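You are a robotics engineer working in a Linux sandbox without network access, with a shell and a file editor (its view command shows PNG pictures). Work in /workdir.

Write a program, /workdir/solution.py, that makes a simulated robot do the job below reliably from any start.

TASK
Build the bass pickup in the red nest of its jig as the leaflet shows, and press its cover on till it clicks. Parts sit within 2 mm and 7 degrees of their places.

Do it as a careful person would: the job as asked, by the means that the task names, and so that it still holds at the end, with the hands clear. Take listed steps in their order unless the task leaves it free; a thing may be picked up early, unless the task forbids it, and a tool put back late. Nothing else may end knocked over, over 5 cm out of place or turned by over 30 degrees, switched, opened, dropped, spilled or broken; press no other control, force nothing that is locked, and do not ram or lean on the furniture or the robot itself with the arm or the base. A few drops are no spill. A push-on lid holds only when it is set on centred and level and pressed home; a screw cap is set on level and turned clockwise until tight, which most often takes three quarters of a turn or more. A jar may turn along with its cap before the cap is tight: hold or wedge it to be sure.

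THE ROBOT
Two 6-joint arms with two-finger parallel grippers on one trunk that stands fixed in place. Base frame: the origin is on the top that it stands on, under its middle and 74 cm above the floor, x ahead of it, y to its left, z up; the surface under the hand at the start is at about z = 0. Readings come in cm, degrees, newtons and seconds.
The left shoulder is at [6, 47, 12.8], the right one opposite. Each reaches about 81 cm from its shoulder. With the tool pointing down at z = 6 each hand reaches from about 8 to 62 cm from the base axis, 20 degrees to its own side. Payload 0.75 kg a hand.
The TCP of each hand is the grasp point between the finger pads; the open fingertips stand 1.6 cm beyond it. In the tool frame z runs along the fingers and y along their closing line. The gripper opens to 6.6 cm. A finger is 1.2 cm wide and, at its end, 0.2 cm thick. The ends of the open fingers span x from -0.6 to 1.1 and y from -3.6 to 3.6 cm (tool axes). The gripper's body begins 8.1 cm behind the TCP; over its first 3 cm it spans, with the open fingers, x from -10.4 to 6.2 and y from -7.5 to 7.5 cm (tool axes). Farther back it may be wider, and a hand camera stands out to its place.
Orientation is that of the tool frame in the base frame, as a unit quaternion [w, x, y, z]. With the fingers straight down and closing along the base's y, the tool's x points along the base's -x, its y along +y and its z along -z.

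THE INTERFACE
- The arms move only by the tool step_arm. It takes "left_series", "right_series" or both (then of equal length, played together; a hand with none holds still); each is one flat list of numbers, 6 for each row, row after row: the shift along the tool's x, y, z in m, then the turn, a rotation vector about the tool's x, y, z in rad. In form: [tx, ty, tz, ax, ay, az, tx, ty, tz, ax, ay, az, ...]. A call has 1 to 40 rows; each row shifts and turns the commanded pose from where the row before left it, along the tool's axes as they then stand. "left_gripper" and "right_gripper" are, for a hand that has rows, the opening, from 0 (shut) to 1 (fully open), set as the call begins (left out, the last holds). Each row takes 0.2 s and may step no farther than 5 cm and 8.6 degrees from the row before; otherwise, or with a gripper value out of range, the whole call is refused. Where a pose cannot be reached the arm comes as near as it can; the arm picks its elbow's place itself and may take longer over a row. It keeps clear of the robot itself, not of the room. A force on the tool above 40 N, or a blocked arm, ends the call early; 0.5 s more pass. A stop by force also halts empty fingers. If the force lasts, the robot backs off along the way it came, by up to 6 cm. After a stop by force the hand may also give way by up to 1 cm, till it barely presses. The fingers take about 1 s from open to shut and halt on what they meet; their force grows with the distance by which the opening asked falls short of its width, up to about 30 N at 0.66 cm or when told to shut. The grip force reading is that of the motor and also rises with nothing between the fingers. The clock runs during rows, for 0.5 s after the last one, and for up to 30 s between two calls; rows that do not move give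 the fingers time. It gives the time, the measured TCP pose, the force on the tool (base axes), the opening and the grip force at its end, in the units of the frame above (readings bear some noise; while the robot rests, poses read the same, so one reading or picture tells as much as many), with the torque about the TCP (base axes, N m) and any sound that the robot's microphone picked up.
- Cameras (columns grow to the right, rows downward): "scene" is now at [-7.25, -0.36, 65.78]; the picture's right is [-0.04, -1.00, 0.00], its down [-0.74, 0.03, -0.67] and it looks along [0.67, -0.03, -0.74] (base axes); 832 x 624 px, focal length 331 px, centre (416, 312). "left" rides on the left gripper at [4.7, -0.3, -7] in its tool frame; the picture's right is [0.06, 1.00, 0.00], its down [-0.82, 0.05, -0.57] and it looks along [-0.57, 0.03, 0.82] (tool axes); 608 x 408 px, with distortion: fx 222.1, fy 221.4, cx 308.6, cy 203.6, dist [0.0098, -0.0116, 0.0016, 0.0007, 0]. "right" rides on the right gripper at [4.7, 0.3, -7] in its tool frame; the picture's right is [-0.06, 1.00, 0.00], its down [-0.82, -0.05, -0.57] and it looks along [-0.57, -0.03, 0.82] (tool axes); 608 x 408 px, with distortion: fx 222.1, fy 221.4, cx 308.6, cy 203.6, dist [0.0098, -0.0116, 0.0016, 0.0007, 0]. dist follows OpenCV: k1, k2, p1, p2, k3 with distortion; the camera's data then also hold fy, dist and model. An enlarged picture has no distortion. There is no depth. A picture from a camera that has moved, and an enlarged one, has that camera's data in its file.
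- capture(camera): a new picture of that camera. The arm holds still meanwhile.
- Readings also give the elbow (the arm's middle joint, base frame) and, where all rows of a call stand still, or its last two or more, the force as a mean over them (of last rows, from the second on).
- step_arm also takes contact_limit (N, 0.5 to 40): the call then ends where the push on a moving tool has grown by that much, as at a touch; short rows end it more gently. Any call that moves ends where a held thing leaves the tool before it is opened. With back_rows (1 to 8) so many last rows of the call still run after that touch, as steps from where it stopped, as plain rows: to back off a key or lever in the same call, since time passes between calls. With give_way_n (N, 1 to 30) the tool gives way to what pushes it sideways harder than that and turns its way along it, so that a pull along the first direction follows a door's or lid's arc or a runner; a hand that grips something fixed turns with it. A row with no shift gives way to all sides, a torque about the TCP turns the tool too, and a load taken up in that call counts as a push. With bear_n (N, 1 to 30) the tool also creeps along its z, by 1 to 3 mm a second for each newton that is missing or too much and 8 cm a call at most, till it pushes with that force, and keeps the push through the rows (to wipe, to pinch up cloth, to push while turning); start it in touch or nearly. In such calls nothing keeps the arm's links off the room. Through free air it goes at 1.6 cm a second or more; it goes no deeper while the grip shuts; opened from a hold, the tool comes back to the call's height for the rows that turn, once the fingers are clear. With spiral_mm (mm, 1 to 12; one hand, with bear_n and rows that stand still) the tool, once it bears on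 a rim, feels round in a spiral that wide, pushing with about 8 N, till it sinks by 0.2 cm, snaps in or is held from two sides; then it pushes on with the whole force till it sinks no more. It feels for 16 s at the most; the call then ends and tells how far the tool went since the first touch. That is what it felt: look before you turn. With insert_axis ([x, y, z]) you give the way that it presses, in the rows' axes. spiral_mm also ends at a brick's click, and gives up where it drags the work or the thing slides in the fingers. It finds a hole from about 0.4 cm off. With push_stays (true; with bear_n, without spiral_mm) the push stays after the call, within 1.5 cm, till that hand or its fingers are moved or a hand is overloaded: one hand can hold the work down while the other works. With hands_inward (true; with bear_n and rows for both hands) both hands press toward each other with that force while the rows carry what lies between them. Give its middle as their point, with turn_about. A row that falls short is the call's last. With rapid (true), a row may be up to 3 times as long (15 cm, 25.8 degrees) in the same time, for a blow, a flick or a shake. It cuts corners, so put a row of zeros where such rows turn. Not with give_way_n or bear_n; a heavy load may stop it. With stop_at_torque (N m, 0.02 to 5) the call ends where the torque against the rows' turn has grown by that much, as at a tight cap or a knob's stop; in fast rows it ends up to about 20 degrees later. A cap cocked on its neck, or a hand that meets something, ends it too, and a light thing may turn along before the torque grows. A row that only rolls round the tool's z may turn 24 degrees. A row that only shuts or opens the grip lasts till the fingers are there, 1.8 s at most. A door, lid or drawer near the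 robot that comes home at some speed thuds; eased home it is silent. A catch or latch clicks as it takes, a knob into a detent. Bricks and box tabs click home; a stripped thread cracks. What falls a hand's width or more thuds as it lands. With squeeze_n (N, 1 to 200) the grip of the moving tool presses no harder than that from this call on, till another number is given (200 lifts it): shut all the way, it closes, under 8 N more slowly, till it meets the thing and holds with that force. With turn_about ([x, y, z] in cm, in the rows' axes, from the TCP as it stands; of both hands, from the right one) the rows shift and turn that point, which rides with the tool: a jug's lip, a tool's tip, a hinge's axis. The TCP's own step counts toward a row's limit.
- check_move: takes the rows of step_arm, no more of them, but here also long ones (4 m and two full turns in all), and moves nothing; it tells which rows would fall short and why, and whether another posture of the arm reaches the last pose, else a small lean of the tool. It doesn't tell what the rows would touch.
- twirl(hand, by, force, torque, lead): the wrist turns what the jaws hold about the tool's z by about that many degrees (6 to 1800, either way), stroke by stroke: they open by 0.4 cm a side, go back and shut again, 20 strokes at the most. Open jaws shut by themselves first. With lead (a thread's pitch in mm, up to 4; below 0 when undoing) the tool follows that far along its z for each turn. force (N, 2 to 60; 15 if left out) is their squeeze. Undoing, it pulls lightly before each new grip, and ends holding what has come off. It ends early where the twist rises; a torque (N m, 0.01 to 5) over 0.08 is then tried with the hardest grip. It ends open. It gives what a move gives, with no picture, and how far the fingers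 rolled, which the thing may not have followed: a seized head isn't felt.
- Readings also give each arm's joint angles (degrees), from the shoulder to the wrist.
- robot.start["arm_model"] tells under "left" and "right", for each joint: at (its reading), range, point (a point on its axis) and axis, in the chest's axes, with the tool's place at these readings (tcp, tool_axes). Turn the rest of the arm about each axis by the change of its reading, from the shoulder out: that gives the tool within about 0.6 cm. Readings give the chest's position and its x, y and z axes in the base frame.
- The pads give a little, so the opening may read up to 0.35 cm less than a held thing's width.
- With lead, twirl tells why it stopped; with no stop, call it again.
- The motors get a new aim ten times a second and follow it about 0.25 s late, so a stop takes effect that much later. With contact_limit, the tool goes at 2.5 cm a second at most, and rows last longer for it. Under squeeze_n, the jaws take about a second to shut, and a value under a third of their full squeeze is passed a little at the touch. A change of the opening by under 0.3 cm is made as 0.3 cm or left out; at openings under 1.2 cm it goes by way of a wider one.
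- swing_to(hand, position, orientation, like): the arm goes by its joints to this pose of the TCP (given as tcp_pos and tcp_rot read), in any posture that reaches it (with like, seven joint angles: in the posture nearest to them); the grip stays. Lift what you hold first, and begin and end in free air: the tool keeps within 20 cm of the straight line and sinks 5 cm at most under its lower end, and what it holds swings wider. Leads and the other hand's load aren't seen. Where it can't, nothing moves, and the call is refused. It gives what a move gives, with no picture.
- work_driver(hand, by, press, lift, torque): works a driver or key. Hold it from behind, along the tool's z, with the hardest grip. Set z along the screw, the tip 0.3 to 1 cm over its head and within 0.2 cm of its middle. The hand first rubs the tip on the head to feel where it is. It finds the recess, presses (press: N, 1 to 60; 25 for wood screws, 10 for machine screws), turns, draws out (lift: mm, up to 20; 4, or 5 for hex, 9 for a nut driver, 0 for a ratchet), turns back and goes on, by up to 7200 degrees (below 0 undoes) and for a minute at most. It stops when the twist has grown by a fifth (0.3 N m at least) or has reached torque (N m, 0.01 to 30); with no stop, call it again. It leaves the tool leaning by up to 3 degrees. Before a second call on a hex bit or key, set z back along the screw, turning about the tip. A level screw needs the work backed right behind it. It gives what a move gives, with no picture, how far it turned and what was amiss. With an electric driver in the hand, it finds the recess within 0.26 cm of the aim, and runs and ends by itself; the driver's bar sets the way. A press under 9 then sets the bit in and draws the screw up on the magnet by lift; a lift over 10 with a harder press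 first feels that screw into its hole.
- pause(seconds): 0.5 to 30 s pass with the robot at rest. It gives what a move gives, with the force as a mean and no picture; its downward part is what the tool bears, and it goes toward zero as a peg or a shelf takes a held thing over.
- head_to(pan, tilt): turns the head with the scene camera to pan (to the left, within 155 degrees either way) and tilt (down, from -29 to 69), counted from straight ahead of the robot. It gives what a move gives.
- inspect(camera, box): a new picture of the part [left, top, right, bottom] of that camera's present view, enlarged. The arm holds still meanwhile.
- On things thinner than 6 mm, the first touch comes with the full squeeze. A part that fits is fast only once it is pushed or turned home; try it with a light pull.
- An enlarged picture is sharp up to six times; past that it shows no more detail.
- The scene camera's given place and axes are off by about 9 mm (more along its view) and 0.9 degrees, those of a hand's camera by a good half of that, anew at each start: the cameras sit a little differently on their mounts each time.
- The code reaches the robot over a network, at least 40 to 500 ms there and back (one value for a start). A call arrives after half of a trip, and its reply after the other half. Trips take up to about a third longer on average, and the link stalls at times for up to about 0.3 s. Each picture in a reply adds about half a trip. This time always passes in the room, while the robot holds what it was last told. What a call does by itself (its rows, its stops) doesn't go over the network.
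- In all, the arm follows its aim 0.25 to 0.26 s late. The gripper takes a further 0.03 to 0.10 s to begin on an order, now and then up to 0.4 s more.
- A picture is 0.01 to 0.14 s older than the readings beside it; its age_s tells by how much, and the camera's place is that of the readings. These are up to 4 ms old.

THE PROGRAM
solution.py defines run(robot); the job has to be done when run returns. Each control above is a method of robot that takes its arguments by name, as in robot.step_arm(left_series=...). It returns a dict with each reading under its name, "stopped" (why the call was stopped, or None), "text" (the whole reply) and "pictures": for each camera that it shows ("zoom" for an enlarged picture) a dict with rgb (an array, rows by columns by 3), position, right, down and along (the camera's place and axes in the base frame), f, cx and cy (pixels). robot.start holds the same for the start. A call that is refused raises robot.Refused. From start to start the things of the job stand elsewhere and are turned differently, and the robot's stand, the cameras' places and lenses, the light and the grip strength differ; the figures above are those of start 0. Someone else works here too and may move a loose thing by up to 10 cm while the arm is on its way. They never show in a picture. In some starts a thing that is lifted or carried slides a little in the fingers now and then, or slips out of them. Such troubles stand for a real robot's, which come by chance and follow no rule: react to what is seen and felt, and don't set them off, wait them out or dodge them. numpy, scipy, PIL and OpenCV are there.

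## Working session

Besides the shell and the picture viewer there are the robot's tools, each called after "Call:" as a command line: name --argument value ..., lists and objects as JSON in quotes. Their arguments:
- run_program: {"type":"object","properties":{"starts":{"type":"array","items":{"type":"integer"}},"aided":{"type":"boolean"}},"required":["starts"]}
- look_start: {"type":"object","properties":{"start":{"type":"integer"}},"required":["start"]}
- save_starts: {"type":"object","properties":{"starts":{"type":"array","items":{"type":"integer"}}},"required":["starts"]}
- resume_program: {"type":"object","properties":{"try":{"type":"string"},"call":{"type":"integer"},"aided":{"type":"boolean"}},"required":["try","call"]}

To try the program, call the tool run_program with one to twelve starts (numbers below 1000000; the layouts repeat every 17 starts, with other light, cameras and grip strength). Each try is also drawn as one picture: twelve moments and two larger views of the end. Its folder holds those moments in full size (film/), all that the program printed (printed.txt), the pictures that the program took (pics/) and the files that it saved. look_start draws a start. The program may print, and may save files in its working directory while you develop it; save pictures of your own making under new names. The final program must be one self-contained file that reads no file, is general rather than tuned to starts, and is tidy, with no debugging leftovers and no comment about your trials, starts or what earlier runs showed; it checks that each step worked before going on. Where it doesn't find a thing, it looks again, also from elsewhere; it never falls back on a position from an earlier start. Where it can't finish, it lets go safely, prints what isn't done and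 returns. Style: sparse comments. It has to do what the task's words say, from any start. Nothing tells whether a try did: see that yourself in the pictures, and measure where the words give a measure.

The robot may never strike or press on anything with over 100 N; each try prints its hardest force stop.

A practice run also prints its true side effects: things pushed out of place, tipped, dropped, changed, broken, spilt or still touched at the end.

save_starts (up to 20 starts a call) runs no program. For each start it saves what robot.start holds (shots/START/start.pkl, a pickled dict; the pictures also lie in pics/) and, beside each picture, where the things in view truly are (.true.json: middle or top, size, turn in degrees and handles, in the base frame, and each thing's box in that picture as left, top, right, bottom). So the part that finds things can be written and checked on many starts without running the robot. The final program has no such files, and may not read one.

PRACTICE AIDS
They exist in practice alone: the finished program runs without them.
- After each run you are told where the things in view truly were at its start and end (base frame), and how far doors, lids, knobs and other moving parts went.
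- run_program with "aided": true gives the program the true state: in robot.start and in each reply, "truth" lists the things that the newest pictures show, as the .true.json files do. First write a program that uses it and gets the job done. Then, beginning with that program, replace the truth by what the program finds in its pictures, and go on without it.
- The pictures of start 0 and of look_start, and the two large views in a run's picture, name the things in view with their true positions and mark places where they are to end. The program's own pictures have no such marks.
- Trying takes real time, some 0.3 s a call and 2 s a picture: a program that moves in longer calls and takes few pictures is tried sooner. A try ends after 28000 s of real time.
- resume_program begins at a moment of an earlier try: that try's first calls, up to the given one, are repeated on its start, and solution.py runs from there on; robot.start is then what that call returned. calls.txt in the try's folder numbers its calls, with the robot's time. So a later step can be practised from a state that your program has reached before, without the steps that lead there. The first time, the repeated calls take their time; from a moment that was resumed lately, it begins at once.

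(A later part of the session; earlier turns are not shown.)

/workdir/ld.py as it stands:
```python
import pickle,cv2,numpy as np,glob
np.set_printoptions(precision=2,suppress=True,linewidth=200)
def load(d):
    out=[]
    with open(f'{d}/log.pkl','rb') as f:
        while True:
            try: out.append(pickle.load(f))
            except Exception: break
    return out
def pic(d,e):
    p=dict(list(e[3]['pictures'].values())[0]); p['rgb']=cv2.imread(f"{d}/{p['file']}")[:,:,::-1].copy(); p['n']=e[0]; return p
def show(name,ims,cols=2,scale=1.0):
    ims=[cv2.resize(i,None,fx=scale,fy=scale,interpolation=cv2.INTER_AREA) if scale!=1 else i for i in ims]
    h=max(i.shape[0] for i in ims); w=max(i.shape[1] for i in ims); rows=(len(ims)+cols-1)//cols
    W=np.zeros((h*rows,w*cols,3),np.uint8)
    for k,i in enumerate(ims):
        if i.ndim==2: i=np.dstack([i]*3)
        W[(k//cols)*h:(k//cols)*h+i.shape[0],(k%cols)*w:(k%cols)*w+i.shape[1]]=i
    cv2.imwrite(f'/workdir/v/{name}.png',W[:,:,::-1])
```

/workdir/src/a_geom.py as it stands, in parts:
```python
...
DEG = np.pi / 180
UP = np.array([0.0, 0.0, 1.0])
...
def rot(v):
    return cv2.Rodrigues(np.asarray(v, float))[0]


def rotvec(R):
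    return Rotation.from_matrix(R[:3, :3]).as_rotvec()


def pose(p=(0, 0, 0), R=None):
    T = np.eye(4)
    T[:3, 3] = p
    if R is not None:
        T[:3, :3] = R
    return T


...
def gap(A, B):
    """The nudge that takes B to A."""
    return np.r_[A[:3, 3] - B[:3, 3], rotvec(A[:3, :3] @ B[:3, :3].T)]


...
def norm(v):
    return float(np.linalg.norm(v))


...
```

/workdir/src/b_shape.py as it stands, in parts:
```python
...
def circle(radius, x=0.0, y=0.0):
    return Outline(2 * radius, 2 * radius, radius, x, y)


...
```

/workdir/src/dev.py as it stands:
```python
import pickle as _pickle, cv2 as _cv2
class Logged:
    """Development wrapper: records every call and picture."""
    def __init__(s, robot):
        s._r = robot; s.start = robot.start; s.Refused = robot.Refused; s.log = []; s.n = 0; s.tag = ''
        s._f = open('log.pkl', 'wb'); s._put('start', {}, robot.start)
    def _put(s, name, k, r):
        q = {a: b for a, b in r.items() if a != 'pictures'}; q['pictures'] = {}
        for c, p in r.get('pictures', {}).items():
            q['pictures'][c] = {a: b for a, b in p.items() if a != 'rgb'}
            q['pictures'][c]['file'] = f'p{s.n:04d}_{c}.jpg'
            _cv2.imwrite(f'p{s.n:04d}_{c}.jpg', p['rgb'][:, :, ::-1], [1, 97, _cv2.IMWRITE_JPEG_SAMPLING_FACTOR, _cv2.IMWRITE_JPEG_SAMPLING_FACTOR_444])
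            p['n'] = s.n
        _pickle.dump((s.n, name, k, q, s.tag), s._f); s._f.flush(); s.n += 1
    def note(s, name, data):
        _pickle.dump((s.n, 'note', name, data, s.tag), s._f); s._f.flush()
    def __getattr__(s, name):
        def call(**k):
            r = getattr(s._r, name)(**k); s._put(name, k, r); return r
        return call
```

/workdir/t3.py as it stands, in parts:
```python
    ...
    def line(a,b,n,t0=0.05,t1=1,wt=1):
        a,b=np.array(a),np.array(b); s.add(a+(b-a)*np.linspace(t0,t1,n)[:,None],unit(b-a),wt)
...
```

```bash
cd /workdir; cat > src/e_kin.py <<'E'

# ---------------------------------------------------------------- the arms

def about_y(a):
    return np.array([[np.cos(a), 0, np.sin(a)], [0, 1, 0], [-np.sin(a), 0, np.cos(a)]])


def about_z(a):
    return np.array([[np.cos(a), -np.sin(a), 0], [np.sin(a), np.cos(a), 0], [0, 0, 1]])


class Chain:
    """An arm's kinematics. Joints: azimuth, upper arm from upright, elbow, forearm roll, wrist pitch, twist."""

    def __init__(self, model, chest):
        points = np.array([*model["point"], model["tcp"]]) + np.round(chest, 1)
        self.shoulder = points[1]
        self.upper, self.fore, self.hand = (norm(points[a] - points[b]) for a, b in ((1, 3), (3, 5), (5, 7)))

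    def forward(self, q, jacobian=False):
        turned = about_z(q[0])
        elbow = self.shoulder + self.upper * turned @ about_y(q[1])[:, 2]
        forearm = turned @ about_y(q[1] + q[2])
        wrist = elbow + self.fore * forearm[:, 2]
        bent = forearm @ about_z(q[3]) @ about_y(q[4])
        T = pose(wrist + self.hand * bent[:, 2], bent @ about_z(q[5]))
        if not jacobian:
            return T
        axes = np.array([UP, turned[:, 1], turned[:, 1], forearm[:, 2], bent[:, 1], bent[:, 2]])
        levers = T[:3, 3] - np.array([self.shoulder, self.shoulder, elbow, wrist, wrist, wrist])
        return T, np.c_[np.cross(axes, levers), axes].T

    def inverse(self, T):
        w = T[:3, 3] - self.hand * T[:3, 2] - self.shoulder
        bend = np.arccos(np.clip((w @ w - self.upper ** 2 - self.fore ** 2) / (2 * self.upper * self.fore), -1, 1))
        fold = np.arctan2(self.fore * np.sin(bend), self.upper + self.fore * np.cos(bend))
        azimuth, lean = np.arctan2(w[1], w[0]), np.arctan2(np.hypot(w[0], w[1]), w[2]) - fold
        R = (about_z(azimuth) @ about_y(lean + bend)).T @ T[:3, :3]
        return np.array([azimuth, lean, bend, np.arctan2(R[1, 2], R[0, 2]), np.arccos(np.clip(R[2, 2], -1, 1)),
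                         np.arctan2(R[2, 1], -R[2, 0])])


def tool_reading(reply, side):
    w, x, y, z = reply[side + "_tcp_rot"]
    return pose(reply[side + "_tcp_pos"], Rotation.from_quat([x, y, z, w]).as_matrix())


def rows_between(A, B):
    count = int(max(norm(B[:3, 3] - A[:3, 3]) / 4.8, norm(gap(B, A)[3:]) / (8.3 * DEG))) + 1
    shift, turn = (B[:3, 3] - A[:3, 3]) / count, rotvec(A[:3, :3].T @ B[:3, :3]) / count
    return [np.r_[(A[:3, :3] @ rot(turn * k)).T @ shift / 100, turn] for k in range(count)]

E
cat > src/e4.py <<'E'
def down(yaw,p): return pose(p,about_z(yaw*DEG)@np.diag([-1,1,-1.]))
class X:
    def __init__(s,robot,h):
        s.r=robot; s.h=h; s.K=Chain(robot.start['arm_model'][h],robot.start['chest position']); s.cmd=tool_reading(robot.start,h); s.q=s.K.inverse(s.cmd)
    def play(s,Ts,**k):
        rows=[]
        for T in Ts: rows+=rows_between(s.cmd,T); s.cmd=T
        for i in range(0,len(rows),40): r=s.r.step_arm(**{s.h+'_series':[float(x) for x in np.ravel(rows[i:i+40])]},**k)
        s.q=s.K.inverse(tool_reading(r,s.h)); s.last=r; return r
def survey(robot):
    robot.head_to(pan=0,tilt=60); p=robot.capture(camera='scene')['pictures']['scene']; f=p['f']
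    for j in (-0.2,0.17):
        for i in (-0.52,-0.05,0.42):
            u,v=416+i*f,312+j*f; w=f*0.297
            robot.inspect(camera='scene',box=[max(0,int(u-w)),int(v-w*.75),min(832,int(u+w)),int(v+w*.75)])
def run(robot):
    robot=Logged(robot); A={h:X(robot,h) for h in ('left','right')}
    rng=np.random.default_rng(int(abs(robot.start['left_tcp_pos'][0])*100))
    A['left'].play([down(0,[28,50,24])]); A['right'].play([down(0,[22,-50,24])])
    robot.tag='survey'; survey(robot)
    B=np.array([.2,1.1,.5,.3,.35,.25])*DEG; C=np.array([0,-.4,0,0,0,0])*DEG
    for h,sg in (('left',1),('right',-1)):
        a=A[h]; robot.tag='id'
        T=down(-90*sg,[34,3*sg,11]); a.play([T]*4)
        for i in range(60):
            s=rng.choice([-1,1],6); d=rng.uniform(-.12,.4,6)*DEG; n=[1,2,4][i%3]
            home=a.K.inverse(T); s=np.where(np.abs(a.q-home)>1*DEG,np.sign(home-a.q),s)
            q0=a.q.copy(); lead=q0+C+s*(B+d); rest=q0+C+s*np.maximum(d,0)
            a.play([a.K.forward(lead)]*(n+1)+[a.K.forward(rest)])
            robot.note('step',dict(h=h,q0=q0,lead=lead,s=s,n=n,q1=a.q.copy(),rest=rest))
            if i%20==19:
                r=robot.pause(seconds=5); q0=a.q; a.q=a.K.inverse(tool_reading(r,h)); robot.note('pause',dict(h=h,q0=q0,q1=a.q.copy()))
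        robot.tag='swing'
        for k in range(2):
            T=down(-80*sg,[33-k,4*sg,12]); x,y,z,w=Rotation.from_matrix(T[:3,:3]).as_quat()
            try:
                r=robot.swing_to(hand=h,position=[float(v) for v in T[:3,3]],orientation=[w,x,y,z],like=a.last[h+'_joint angles']); a.cmd=T
                q=a.K.inverse(tool_reading(r,h)); robot.note('swing',dict(h=h,cmd=a.K.inverse(T),q1=q,text=r['text']))
            except robot.Refused as e: print(e)
            for s in (1,-1):
                c=a.K.inverse(T)+s*2.5*DEG; a.play([a.K.forward(c)]*6); robot.note('edge',dict(h=h,cmd=c,q1=a.q.copy(),s=s))
        a.play([down(0,[25,50*sg,24])])
E
cat src/a_geom.py src/dev.py src/e_kin.py src/e4.py > solution.py
python3 - <<'E'
exec(open('/workdir/src/a_geom.py').read()+open('/workdir/src/e_kin.py').read())
from ld import *
L=load('runs/006_start6'); st=L[0][3]
for h in ('left','right'):
    K=Chain(st['arm_model'][h],st['chest position']); print(K.shoulder,K.upper,K.fore,K.hand)
    for e in [e for e in L if e[1]=='step_arm' and h+'_series' in e[2]][5:9]:
        T=tool_reading(e[3],h); q=K.inverse(T); print(np.degrees(q),e[3][h+'_joint angles'],norm(gap(K.forward(q),T)))
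E
```

```text
[ 6.  47.  12.8] 30.586926946000965 29.997068190074845 19.981126094392177
[-56.9   45.67  40.08   0.41  94.25 -52.97] [56.9, 34.5, 0.0, 51.2, -0.4, 94.3, 52.9] 8.14103489157459e-15
[-56.87  46.62  49.22   0.53  83.71 -22.49] [56.9, 35.4, 0.0, 60.5, -0.5, 83.7, 22.4] 1.1916280195197163e-14
[-57.13  66.93   1.88  -1.11 117.66  47.38] [57.1, 55.2, 0.0, 14.2, 1.1, 117.1, -47.6] 2.8445864783115712e-15
[-58.64  44.94  52.03   2.92  82.93 -80.92] [58.6, 33.6, 0.0, 63.4, -2.9, 82.8, 80.9] 1.1916227244704122e-14
[  6.  -47.   12.8] 30.587299651979738 30.001783280331853 19.971987883032575
[60.97 46.84 47.54  0.05 73.77 -9.81] [61.0, 35.6, 0.0, 58.8, 0.1, 73.7, -9.9] 7.444361111157328e-15
[60.42 48.27 46.89  0.39 75.04 57.71] [60.4, 37.1, 0.0, 58.0, 0.4, 75.2, 57.6] 6.064283587785665e-15
[  61.67   45.59   49.76   -0.21   74.47 -126.35] [61.7, 34.4, 0.0, 60.9, -0.3, 74.5, -126.4] 2.2218308551074708e-15
[ 61.78  45.48  44.99  -0.42  79.39 -68.7 ] [61.8, 34.3, 0.0, 56.2, -0.4, 79.4, -68.8] 4.313044015644719e-15
```

Call:
run_program --starts '[4,8,10]' --aided true

```text
start 4: the program ran to its end; ended at 264 s after 152 calls; force stops 0; side effects: none; picture: runs/007_start4/film.png
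truly, at the start (base frame, cm): pickup base plate middle [23.5, 19.0, 1.0], turned -1.0 degrees; bar magnet middle [14.2, 16.5, 0.5], turned -84.0 degrees; maple spacer middle [36.3, -16.6, 0.5], turned 82.0 degrees; wound coil middle [41.6, 14.4, 0.6], turned -66.0 degrees; maple spacer middle [37.9, 23.4, 0.5], turned 23.0 degrees; wound coil middle [36.7, 44.8, 0.6], turned -31.0 degrees; pole piece middle [47.9, -9.5, 1.1], turned 43.0 degrees; pole piece middle [28.6, 37.0, 1.1], turned 11.0 degrees; pole piece middle [21.3, 0.2, 1.1], turned -127.0 degrees; pole piece middle [18.2, -12.6, 1.1], turned 77.0 degrees; pole piece middle [26.5, -19.9, 1.1], turned -119.0 degrees; pole piece middle [42.4, -20.1, 1.1], turned -140.0 degrees; pole piece middle [31.6, 7.3, 1.9], turned 170.0 degrees; pole piece middle [38.1, -3.1, 1.1], turned -130.0 degrees; pickup cover middle [18.7, 5.5, 1.2], turned -180.0 degrees; leaflet middle [58.9, 21.1, 13.3], turned -92.0 degrees
truly, at the end (base frame, cm): pickup base plate middle [23.5, 19.0, 1.0], turned -1.0 degrees; bar magnet middle [14.2, 16.5, 0.5], turned -84.0 degrees; maple spacer middle [36.3, -16.6, 0.5], turned 82.0 degrees; wound coil middle [41.6, 14.4, 0.6], turned -66.0 degrees; maple spacer middle [37.9, 23.4, 0.5], turned 23.0 degrees; wound coil middle [36.7, 44.8, 0.6], turned -31.0 degrees; pole piece middle [47.9, -9.5, 1.1], turned 43.0 degrees; pole piece middle [28.6, 37.0, 1.1], turned 11.0 degrees; pole piece middle [21.3, 0.2, 1.1], turned -127.0 degrees; pole piece middle [18.2, -12.6, 1.1], turned 77.0 degrees; pole piece middle [26.5, -19.9, 1.1], turned -119.0 degrees; pole piece middle [42.4, -20.1, 1.1], turned -140.0 degrees; pole piece middle [31.6, 7.3, 1.9], turned 170.0 degrees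; pole piece middle [38.1, -3.1, 1.1], turned -130.0 degrees; pickup cover middle [18.7, 5.5, 1.2], turned -180.0 degrees; lower cross brace middle [34.9, -40.0, 0.8], turned 0.0 degrees

start 8: the program ran to its end; ended at 285 s after 152 calls; force stops 0; side effects: none; picture: runs/007_start8/film.png
truly, at the start (base frame, cm): pickup base plate middle [18.1, 19.8, 1.0], turned 172.0 degrees; bar magnet middle [19.1, 42.2, 0.5], turned 69.0 degrees; maple spacer middle [43.5, 30.0, 0.5], turned -73.0 degrees; wound coil middle [15.8, 2.8, 0.6], turned 75.0 degrees; maple spacer middle [39.4, 20.3, 0.5], turned -18.0 degrees; wound coil middle [33.7, 41.4, 0.6], turned -147.0 degrees; pole piece middle [34.0, 23.2, 1.1], turned -59.0 degrees; pole piece middle [37.5, -15.4, 1.1], turned 22.0 degrees; pole piece middle [33.0, -3.4, 1.1], turned -153.0 degrees; pole piece middle [56.5, -14.1, 1.1], turned -8.0 degrees; pole piece middle [19.1, 10.8, 1.1], turned 135.0 degrees; pole piece middle [44.5, -4.7, 1.1], turned 20.0 degrees; pole piece middle [26.2, 10.2, 1.1], turned -113.0 degrees; pole piece middle [40.4, 4.0, 1.1], turned -112.0 degrees; pickup cover middle [13.6, -10.0, 1.2], turned 135.0 degrees; long finger brace middle [24.4, -26.5, 0.6], turned 0.0 degrees
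truly, at the end (base frame, cm): pickup base plate middle [18.1, 19.8, 1.0], turned 172.0 degrees; bar magnet middle [19.1, 42.2, 0.5], turned 69.0 degrees; maple spacer middle [43.5, 30.0, 0.5], turned -73.0 degrees; wound coil middle [15.8, 2.8, 0.6], turned 75.0 degrees; maple spacer middle [39.4, 20.3, 0.5], turned -18.0 degrees; wound coil middle [33.7, 41.4, 0.6], turned -147.0 degrees; pole piece middle [34.0, 23.2, 1.1], turned -59.0 degrees; pole piece middle [37.5, -15.4, 1.1], turned 22.0 degrees; pole piece middle [33.0, -3.4, 1.1], turned -153.0 degrees; pole piece middle [56.5, -14.1, 1.1], turned -8.0 degrees; pole piece middle [19.1, 10.8, 1.1], turned 135.0 degrees; pole piece middle [44.5, -4.7, 1.1], turned 20.0 degrees; pole piece middle [26.2, 10.2, 1.1], turned -113.0 degrees; pole piece middle [40.4, 4.0, 1.1], turned -112.0 degrees; pickup cover middle [13.6, -10.0, 1.2], turned 135.0 degrees; lower cross brace middle [34.9, -40.0, 0.8], turned 0.0 degrees

start 10: the program ran to its end; ended at 246 s after 152 calls; force stops 0; side effects: none; picture: runs/007_start10/film.png
truly, at the start (base frame, cm): pickup base plate middle [12.7, 15.4, 1.0], turned -85.0 degrees; bar magnet middle [23.7, -1.0, 0.5], turned 92.0 degrees; maple spacer middle [39.7, -13.6, 0.5], turned -107.0 degrees; wound coil middle [21.2, -11.6, 0.6], turned -83.0 degrees; maple spacer middle [8.4, -11.2, 0.5], turned 147.0 degrees; wound coil middle [41.3, 8.1, 0.6], turned -95.0 degrees; pole piece middle [46.9, 9.1, 1.1], turned -102.0 degrees; pole piece middle [41.5, -12.4, 0.5], turned 73.0 degrees; pole piece middle [12.3, 4.9, 1.1], turned 12.0 degrees; pole piece middle [28.7, -31.7, 1.1], turned -180.0 degrees; pole piece middle [41.6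, -0.2, 1.1], turned 4.0 degrees; pole piece middle [46.3, -5.7, 1.1], turned 25.0 degrees; pole piece middle [36.0, 8.2, 1.1], turned -44.0 degrees; pole piece middle [18.2, 6.3, 1.1], turned 160.0 degrees; pickup cover middle [36.7, -28.0, 1.2], turned -56.0 degrees; end block middle [41.9, -41.0, 3.3], turned -10.0 degrees
truly, at the end (base frame, cm): pickup base plate middle [12.7, 15.4, 1.0], turned -85.0 degrees; bar magnet middle [23.7, -1.0, 0.5], turned 92.0 degrees; maple spacer middle [39.7, -13.6, 0.5], turned -107.0 degrees; wound coil middle [21.2, -11.6, 0.6], turned -83.0 degrees; maple spacer middle [8.4, -11.2, 0.5], turned 147.0 degrees; wound coil middle [41.3, 8.1, 0.6], turned -95.0 degrees; pole piece middle [46.9, 9.1, 1.1], turned -102.0 degrees; pole piece middle [41.5, -12.4, 0.5], turned 73.0 degrees; pole piece middle [12.3, 4.9, 1.1], turned 12.0 degrees; pole piece middle [28.7, -31.7, 1.1], turned -180.0 degrees; pole piece middle [41.6, -0.2, 1.1], turned 4.0 degrees; pole piece middle [46.3, -5.7, 1.1], turned 25.0 degrees; pole piece middle [36.0, 8.2, 1.1], turned -44.0 degrees; pole piece middle [18.2, 6.3, 1.1], turned 160.0 degrees; pickup cover middle [36.7, -28.0, 1.2], turned -56.0 degrees; flat brace middle [27.9, -46.0, 1.1], turned 0.0 degrees
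```

```bash
cd /workdir; cat > t7.py <<'E'
from ld import *
import matplotlib; matplotlib.use('Agg'); import matplotlib.pyplot as plt
fig,ax=plt.subplots(3,6,figsize=(20,10))
for r,s in enumerate((4,8,10)):
    L=load(f'runs/007_start{s}')
    for h,m in (('left','o'),('right','x')):
        S=[e[3] for e in L if e[1]=='note' and e[2]=='step' and e[3]['h']==h]
        for j in range(6):
            for n,c in ((1,'r'),(2,'g'),(4,'b')):
                ax[r,j].plot([np.degrees(x['lead']-x['q0'])[j] for x in S if x['n']==n],[np.degrees(x['q1']-x['q0'])[j] for x in S if x['n']==n],m,color=c,ms=4)
            ax[r,j].grid(True)
    for e in L:
        if e[1]=='note' and e[2]=='pause' and s==4: print('pause',np.degrees(e[3]['q1']-e[3]['q0']))
        if e[1]=='note' and e[2] in('swing','edge'): print(s,e[2],e[3]['h'],np.degrees(e[3]['cmd']-e[3]['q1'])) if s!=8 else 0
print([e[3]['text'][:300] for e in L if e[1]=='swing_to'][0])
plt.tight_layout(); plt.savefig('v/a.png',dpi=80)
E
python3 t7.py
```

```text
Traceback (most recent call last):
  File "/workdir/t7.py", line 2, in <module>
    import matplotlib; matplotlib.use('Agg'); import matplotlib.pyplot as plt
    ^^^^^^^^^^^^^^^^^
ModuleNotFoundError: No module named 'matplotlib'
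```

View /workdir/v/a.png

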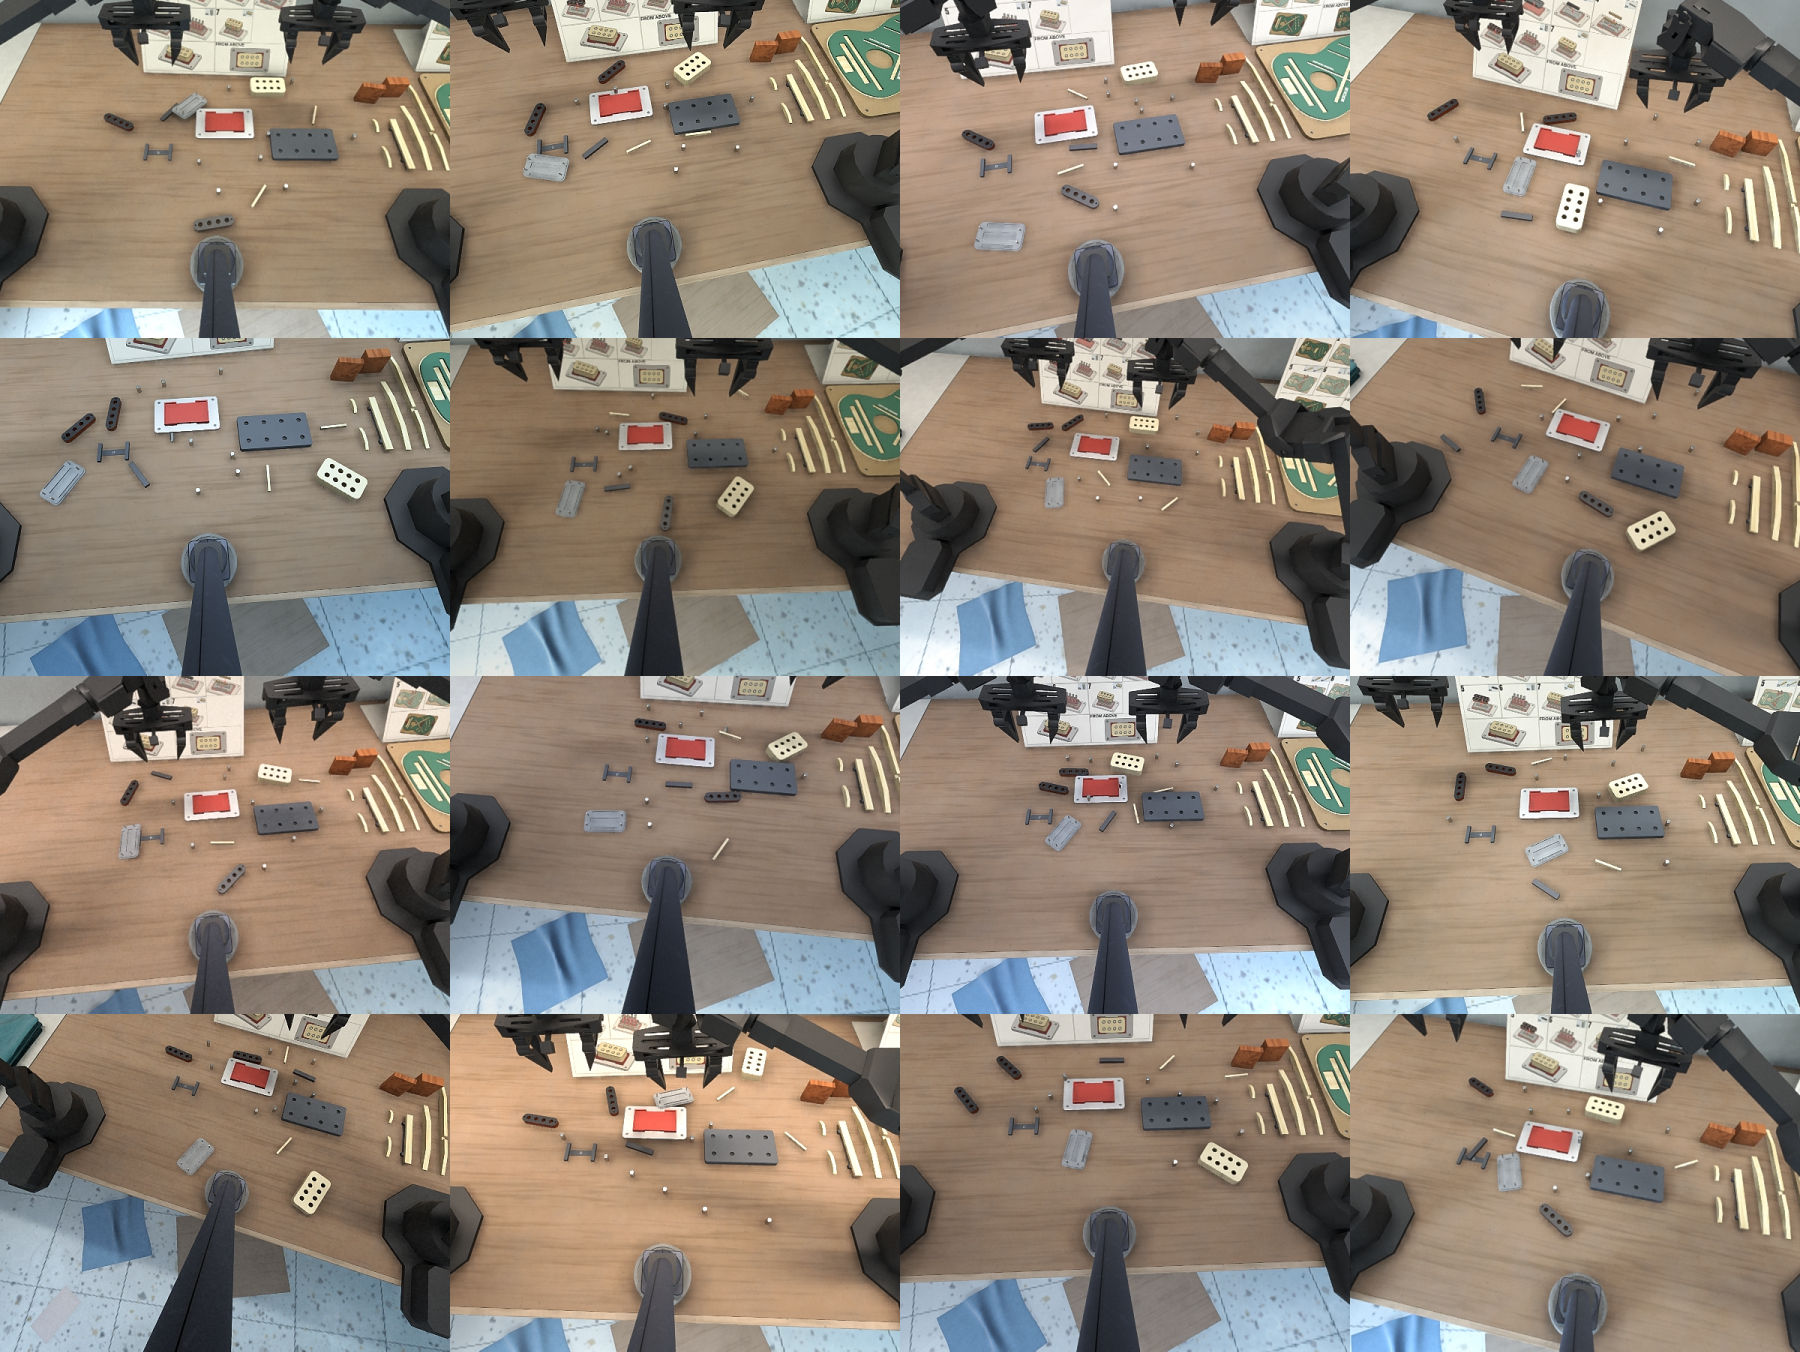

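```bash
cd /workdir; cat > t7.py <<'E'
from ld import *
ims=[]
for r,s in enumerate((4,8,10)):
    L=load(f'runs/007_start{s}')
    for j in range(6):
        im=np.full((260,260,3),255,np.uint8); R=2.2 if j==1 else 1.1
        for g in np.arange(-2,2.1,.5): cv2.line(im,(int(130+g/R*130),0),(int(130+g/R*130),260),(220,220,220))
        for g in np.arange(-.6,.7,.2): cv2.line(im,(0,int(130-g*170)),(260,int(130-g*170)),(220,220,220))
        cv2.rectangle(im,(0,0),(259,259),(0,0,0))
        for h,m in (('left',-1),('right',1)):
            for x in [e[3] for e in L if e[1]=='note' and e[2]=='step' and e[3]['h']==h]:
                a=np.degrees(x['lead']-x['q0'])[j]; b=np.degrees(x['q1']-x['q0'])[j]
                cv2.circle(im,(int(130+a/R*130),int(130-b*170)),2 if m<0 else 3,{1:(255,0,0),2:(0,160,0),4:(0,0,255)}[x['n']],m)
        ims.append(im)
    for e in L:
        if e[1]=='note' and e[2]=='pause' and s==4: print('pause',np.degrees(e[3]['q1']-e[3]['q0']))
        if e[1]=='note' and e[2] in('swing','edge'): print(s,e[2],e[3]['h'],np.degrees(e[3]['cmd']-e[3]['q1'])) if s==4 else 0
print([e[3]['text'][:200] for e in L if e[1]=='swing_to'][0])
show('plot',ims,6)
E
python3 t7.py
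```

```text
pause [ 0.04  0.01 -0.22  0.03  0.1   0.06]
pause [-0.   -0.1   0.06  0.03 -0.07 -0.01]
pause [ 0.02 -0.   -0.04 -0.    0.03  0.04]
4 swing left [ 0.18 -2.68  0.09 -0.35 -0.05 -0.12]
4 edge left [ 0.22 -0.28  0.14  0.05  0.16  0.29]
4 edge left [-0.08 -2.83 -0.49 -0.26 -0.31 -0.1 ]
4 swing left [ 0.13 -1.54  0.12  0.12  0.37  0.41]
4 edge left [ 0.2  -0.28  0.21 -0.01  0.25  0.31]
4 edge left [-0.21 -2.77 -0.67 -0.01 -0.28 -0.29]
pause [ 0.02 -0.04 -0.18 -0.03  0.11 -0.06]
pause [ 0.02  0.   -0.04  0.    0.04  0.01]
pause [ 0.07 -0.13  0.26 -0.11 -0.11  0.08]
4 swing right [-0.14 -2.93  0.38  0.15 -0.38  0.67]
4 edge right [ 0.14 -0.38  0.28  0.03 -0.06  0.13]
4 edge right [-0.17 -2.5  -0.64 -0.04 -0.28 -0.17]
4 swing right [ 0.02 -1.15 -0.09  0.32  0.41 -0.16]
4 edge right [ 0.02 -0.1  -0.28  0.33  0.47  0.1 ]
4 edge right [-0.1  -2.46 -0.83 -0.01 -0.28  0.01]
time: 114.2
left_tcp_pos: [32.9, 3.98, 9.72]
left_tcp_rot: [-0.023, 0.646, 0.763, 0.009]
left_ft_force: [6.3, -10.7, 0.2]
left_ft_torque: [0.2, 0.08, -0.08]
left_width: 6.59
left_grasp_force: 0.1
left
```

View /workdir/v/plot.png

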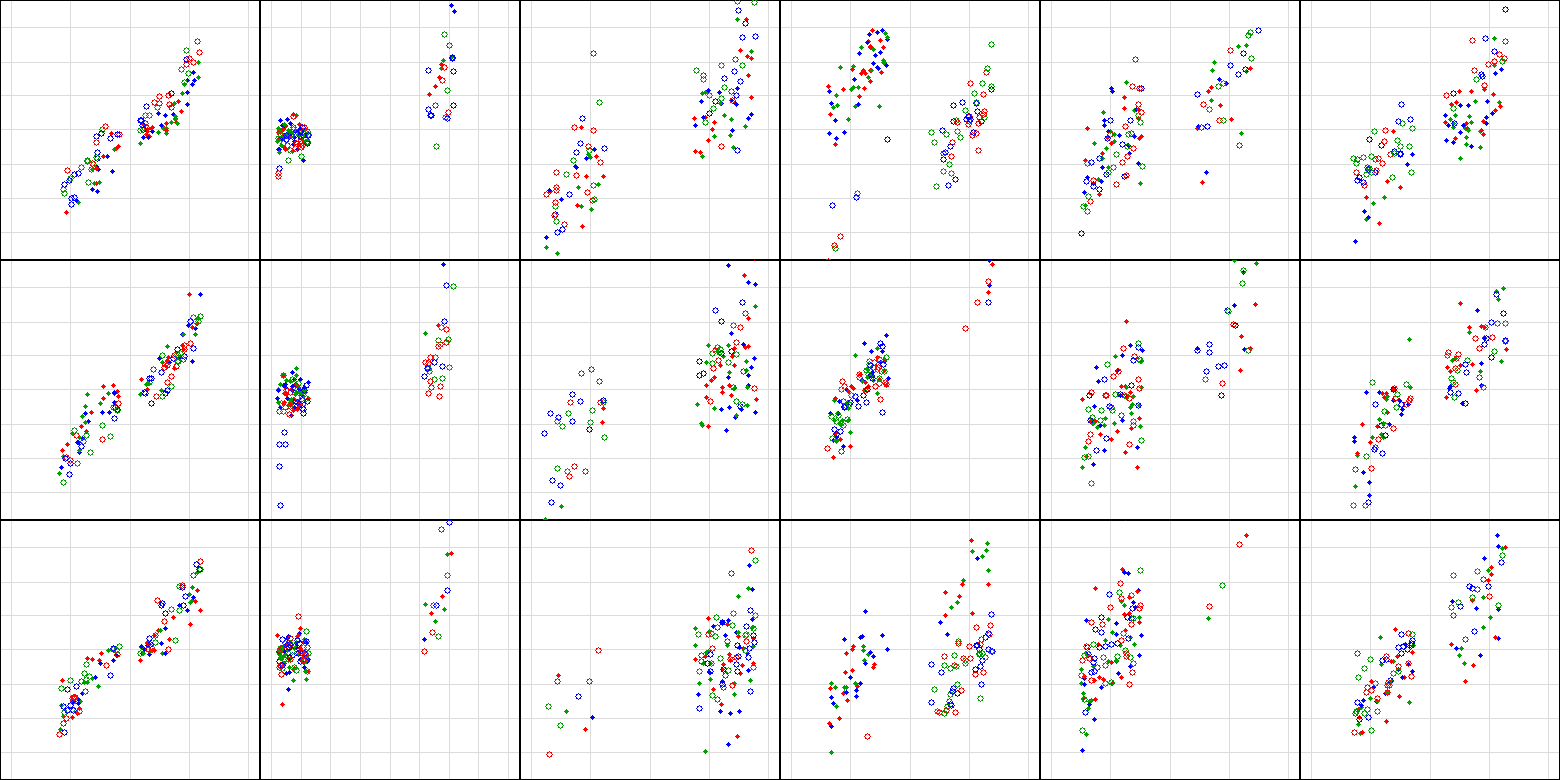

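```bash
cd /workdir; cat > t8.py <<'E'
from ld import *
exec(open('/workdir/src/a_geom.py').read()+open('/workdir/src/e_kin.py').read())
L=load('runs/007_start4'); st=L[0][3]; h='left'; K=Chain(st['arm_model'][h],st['chest position'])
k=0
for i,e in enumerate(L):
    if e[1]=='note' and e[2] in('step','pause') and e[3]['h']==h:
        r=L[i-1][3]; x=e[3]; k+=1
        if k<26: print(e[2],r[h+'_tcp_pos'],np.array(r[h+'_joint angles'])[[0,1,3,4,5,6]],np.degrees(x['q1']),np.degrees(x['lead']-x['q0']) if e[2]=='step' else '',x.get('n'))
# idle arm
print([ (e[3]['right_tcp_pos'],e[3]['right_tcp_rot']) for e in L if e[1]=='step_arm'][5:12])
E
python3 t8.py
```

```text
step [34.22, 3.42, 11.27] [ 57.6  34.8  60.5  -1.4  84.6 -32.1] [-57.63  45.98  49.4    1.45  84.47  32.07] [-0.1  -1.66 -0.58  0.4   0.52 -0.31] 1
step [34.09, 3.43, 11.17] [ 57.9  34.8  60.8  -1.8  84.6 -32.5] [-57.87  45.96  49.63   1.76  84.45  32.45] [-0.32 -1.69  0.47 -0.35  0.61  0.55] 2
step [34.12, 3.48, 11.24] [ 58.   34.8  60.7  -2.4  84.8 -32.3] [-58.02  45.99  49.46   2.32  84.73  32.25] [-0.19 -1.82 -0.54 -0.34  0.47 -0.19] 4
step [34.0, 3.45, 10.86] [ 58.3  35.2  60.7  -2.8  84.8 -32.5] [-58.34  46.38  49.53   2.8   84.74  32.36] [-0.28  0.87  0.47 -0.34 -0.7   0.56] 1
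step [34.3, 3.66, 10.56] [ 58.1  35.6  60.6  -3.4  84.9 -32.5] [-58.12  46.8   49.38   3.29  84.91  32.53] [ 0.45  1.05 -0.52 -0.41  0.35  0.38] 2
step [34.43, 3.35, 11.0] [ 58.3  35.6  59.8  -3.7  84.9 -32.5] [-58.35  46.69  48.75   3.74  84.71  32.43] [-0.26 -1.57 -0.87 -0.42 -0.26  0.35] 4
step [34.33, 3.38, 10.76] [ 58.4  35.5  60.3  -3.8  84.6 -32. ] [-58.46  46.69  49.22   3.83  84.4   31.88] [-0.11 -1.56  0.76 -0.67  0.27 -0.43] 1
step [34.11, 3.34, 10.48] [ 58.8  35.9  60.2  -4.1  84.8 -32.2] [-58.77  47.09  49.06   4.03  84.8   32.05] [-0.26  0.91 -0.51 -0.62  0.37  0.59] 2
step [34.33, 3.24, 10.7] [ 58.7  35.9  59.9  -4.2  84.7 -31.4] [-58.68  46.98  48.85   4.19  84.48  31.39] [ 0.37 -1.86 -0.63 -0.66 -0.65 -0.63] 4
step [34.24, 3.64, 10.37] [ 58.7  35.8  60.6  -4.7  84.9 -31.5] [-58.67  46.98  49.5    4.54  84.84  31.6 ] [ 0.18 -1.81  0.81 -0.34  0.68  0.54] 1
step [34.36, 3.77, 10.01] [ 58.6  36.2  60.7  -4.9  85.  -31.6] [-58.62  47.35  49.58   4.91  84.84  31.59] [ 0.35  0.87  0.63 -0.59 -0.51  0.43] 2
step [34.44, 3.79, 9.59] [ 58.5  36.9  60.2  -4.9  85.3 -31.5] [-58.53  48.04  49.17   4.89  85.13  31.45] [ 0.24  1.09 -0.75 -0.68  0.41 -0.14] 4
step [34.47, 4.02, 9.37] [ 58.5  36.9  60.8  -5.3  85.2 -31.8] [-58.55  48.06  49.61   5.37  85.14  31.67] [ 0.14 -1.76  0.83 -0.23  0.23  0.35] 1
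step [34.69, 3.88, 9.63] [ 58.6  36.9  60.3  -5.7  85.1 -31.2] [-58.57  48.05  49.14   5.75  85.03  31.15] [ 0.25 -1.86 -0.5  -0.48 -0.54 -0.54] 2
step [34.96, 4.12, 9.62] [ 58.3  36.8  60.4  -6.2  85.1 -31.4] [-58.35  47.99  49.29   6.2   85.03  31.31] [ 0.49 -1.87  0.61 -0.25 -0.52  0.48] 4
step [35.2, 4.1, 9.85] [ 58.3  36.8  60.   -6.7  85.3 -31.4] [-58.33  48.08  48.73   6.73  85.27  31.31] [ 0.28 -1.63 -0.57 -0.25  0.35  0.44] 1
step [34.93, 3.89, 10.09] [ 58.8  36.8  59.6  -6.9  85.7 -31.4] [-58.76  48.01  48.39   6.86  85.62  31.32] [-0.44 -1.61 -0.61 -0.64  0.65  0.3 ] 2
step [35.06, 3.92, 10.14] [ 58.8  36.8  59.6  -7.2  85.6 -31.7] [-58.77  47.96  48.42   7.25  85.48  31.68] [ 0.19 -1.84  0.38 -0.31 -0.34  0.6 ] 4
step [35.29, 3.86, 10.38] [ 58.8  36.8  59.2  -7.8  85.5 -31.7] [-58.81  47.93  48.05   7.83  85.43  31.69] [ 0.17 -1.8  -0.84 -0.31 -0.25  0.32] 1
step [35.28, 4.03, 10.13] [ 58.8  36.7  59.8  -7.9  85.3 -31.7] [-58.74  47.84  48.7    7.9   85.12  31.69] [ 0.38 -1.83  0.74 -0.52 -0.25  0.33] 2
pause [35.35, 4.01, 10.24] [ 58.7  36.7  59.6  -8.   85.3 -31.7] [-58.7   47.85  48.48   7.92  85.21  31.75]  None
step [35.69, 4.21, 10.15] [ 58.4  36.7  59.8  -8.3  85.1 -31.9] [-58.41  47.87  48.65   8.3   84.96  31.89] [ 0.55 -1.78  0.44 -0.2   0.3   0.26] 4
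step [35.87, 4.37, 10.02] [ 58.3  36.6  60.2  -8.6  84.7 -31.5] [-58.24  47.78  49.07   8.55  84.58  31.49] [ 0.41 -1.56  0.86 -0.69 -0.59 -0.54] 1
step [36.05, 4.93, 9.83] [ 57.8  36.6  60.6  -8.8  85.2 -32. ] [-57.84  47.75  49.53   8.8   85.08  32.03] [ 0.58 -1.54  0.86 -0.48  0.65  0.54] 2
step [36.35, 5.23, 9.75] [ 57.5  36.6  60.8  -9.2  85.2 -32.2] [-57.55  47.74  49.76   9.24  85.04  32.18] [ 0.49 -1.59  0.59 -0.29 -0.42  0.32] 4
[([22.04, -50.03, 23.85], [0.002, -0.001, 1.0, 0.009]), ([22.04, -50.03, 23.85], [0.002, -0.001, 1.0, 0.009]), ([22.03, -50.03, 23.85], [0.002, -0.001, 1.0, 0.009]), ([22.02, -50.02, 23.85], [0.002, -0.001, 1.0, 0.009]), ([22.01, -50.02, 23.85], [0.002, -0.001, 1.0, 0.009]), ([22.01, -50.02, 23.85], [0.002, -0.001, 1.0, 0.009]), ([22.0, -50.01, 23.85], [0.002, -0.001, 1.0, 0.009])]
```

```bash
cd /workdir
python3 t5.py 2>/dev/null | grep " off off" | cut -c1-90
python3 -c "
from ld import *
d='runs/006_start6'; L=load(d); I=[e for e in L if e[1]=='inspect']
print([(e[0],e[4]) for e in I][:40])
ims=[cv2.imread(d+'/p0000_left.jpg')[:,:,::-1]]+[pic(d,I[k])['rgb'] for k in (2,3,5,24,28)]
show('a',ims,3)"
```

```text
[(5, 'scene'), (6, 'scene'), (9, 'fingers'), (11, 'fingers'), (13, 'fingers'), (15, 'jig'), (17, 'jig'), (19, 'jig'), (21, 'jig'), (23, 'jig'), (25, 'jig'), (27, 'jig'), (29, 'jig'), (31, 'jig'), (33, 'plate'), (35, 'plate'), (37, 'plate'), (39, 'plate'), (41, 'coil'), (43, 'coil'), (45, 'coil'), (47, 'coil'), (51, 'fingers'), (53, 'fingers'), (55, 'fingers'), (57, 'jig'), (59, 'jig'), (61, 'jig'), (63, 'jig'), (65, 'jig'), (67, 'jig'), (69, 'jig'), (71, 'jig'), (73, 'jig'), (75, 'rack'), (77, 'rack'), (79, 'rack'), (81, 'rack'), (83, 'rack'), (85, 'rack')]
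```

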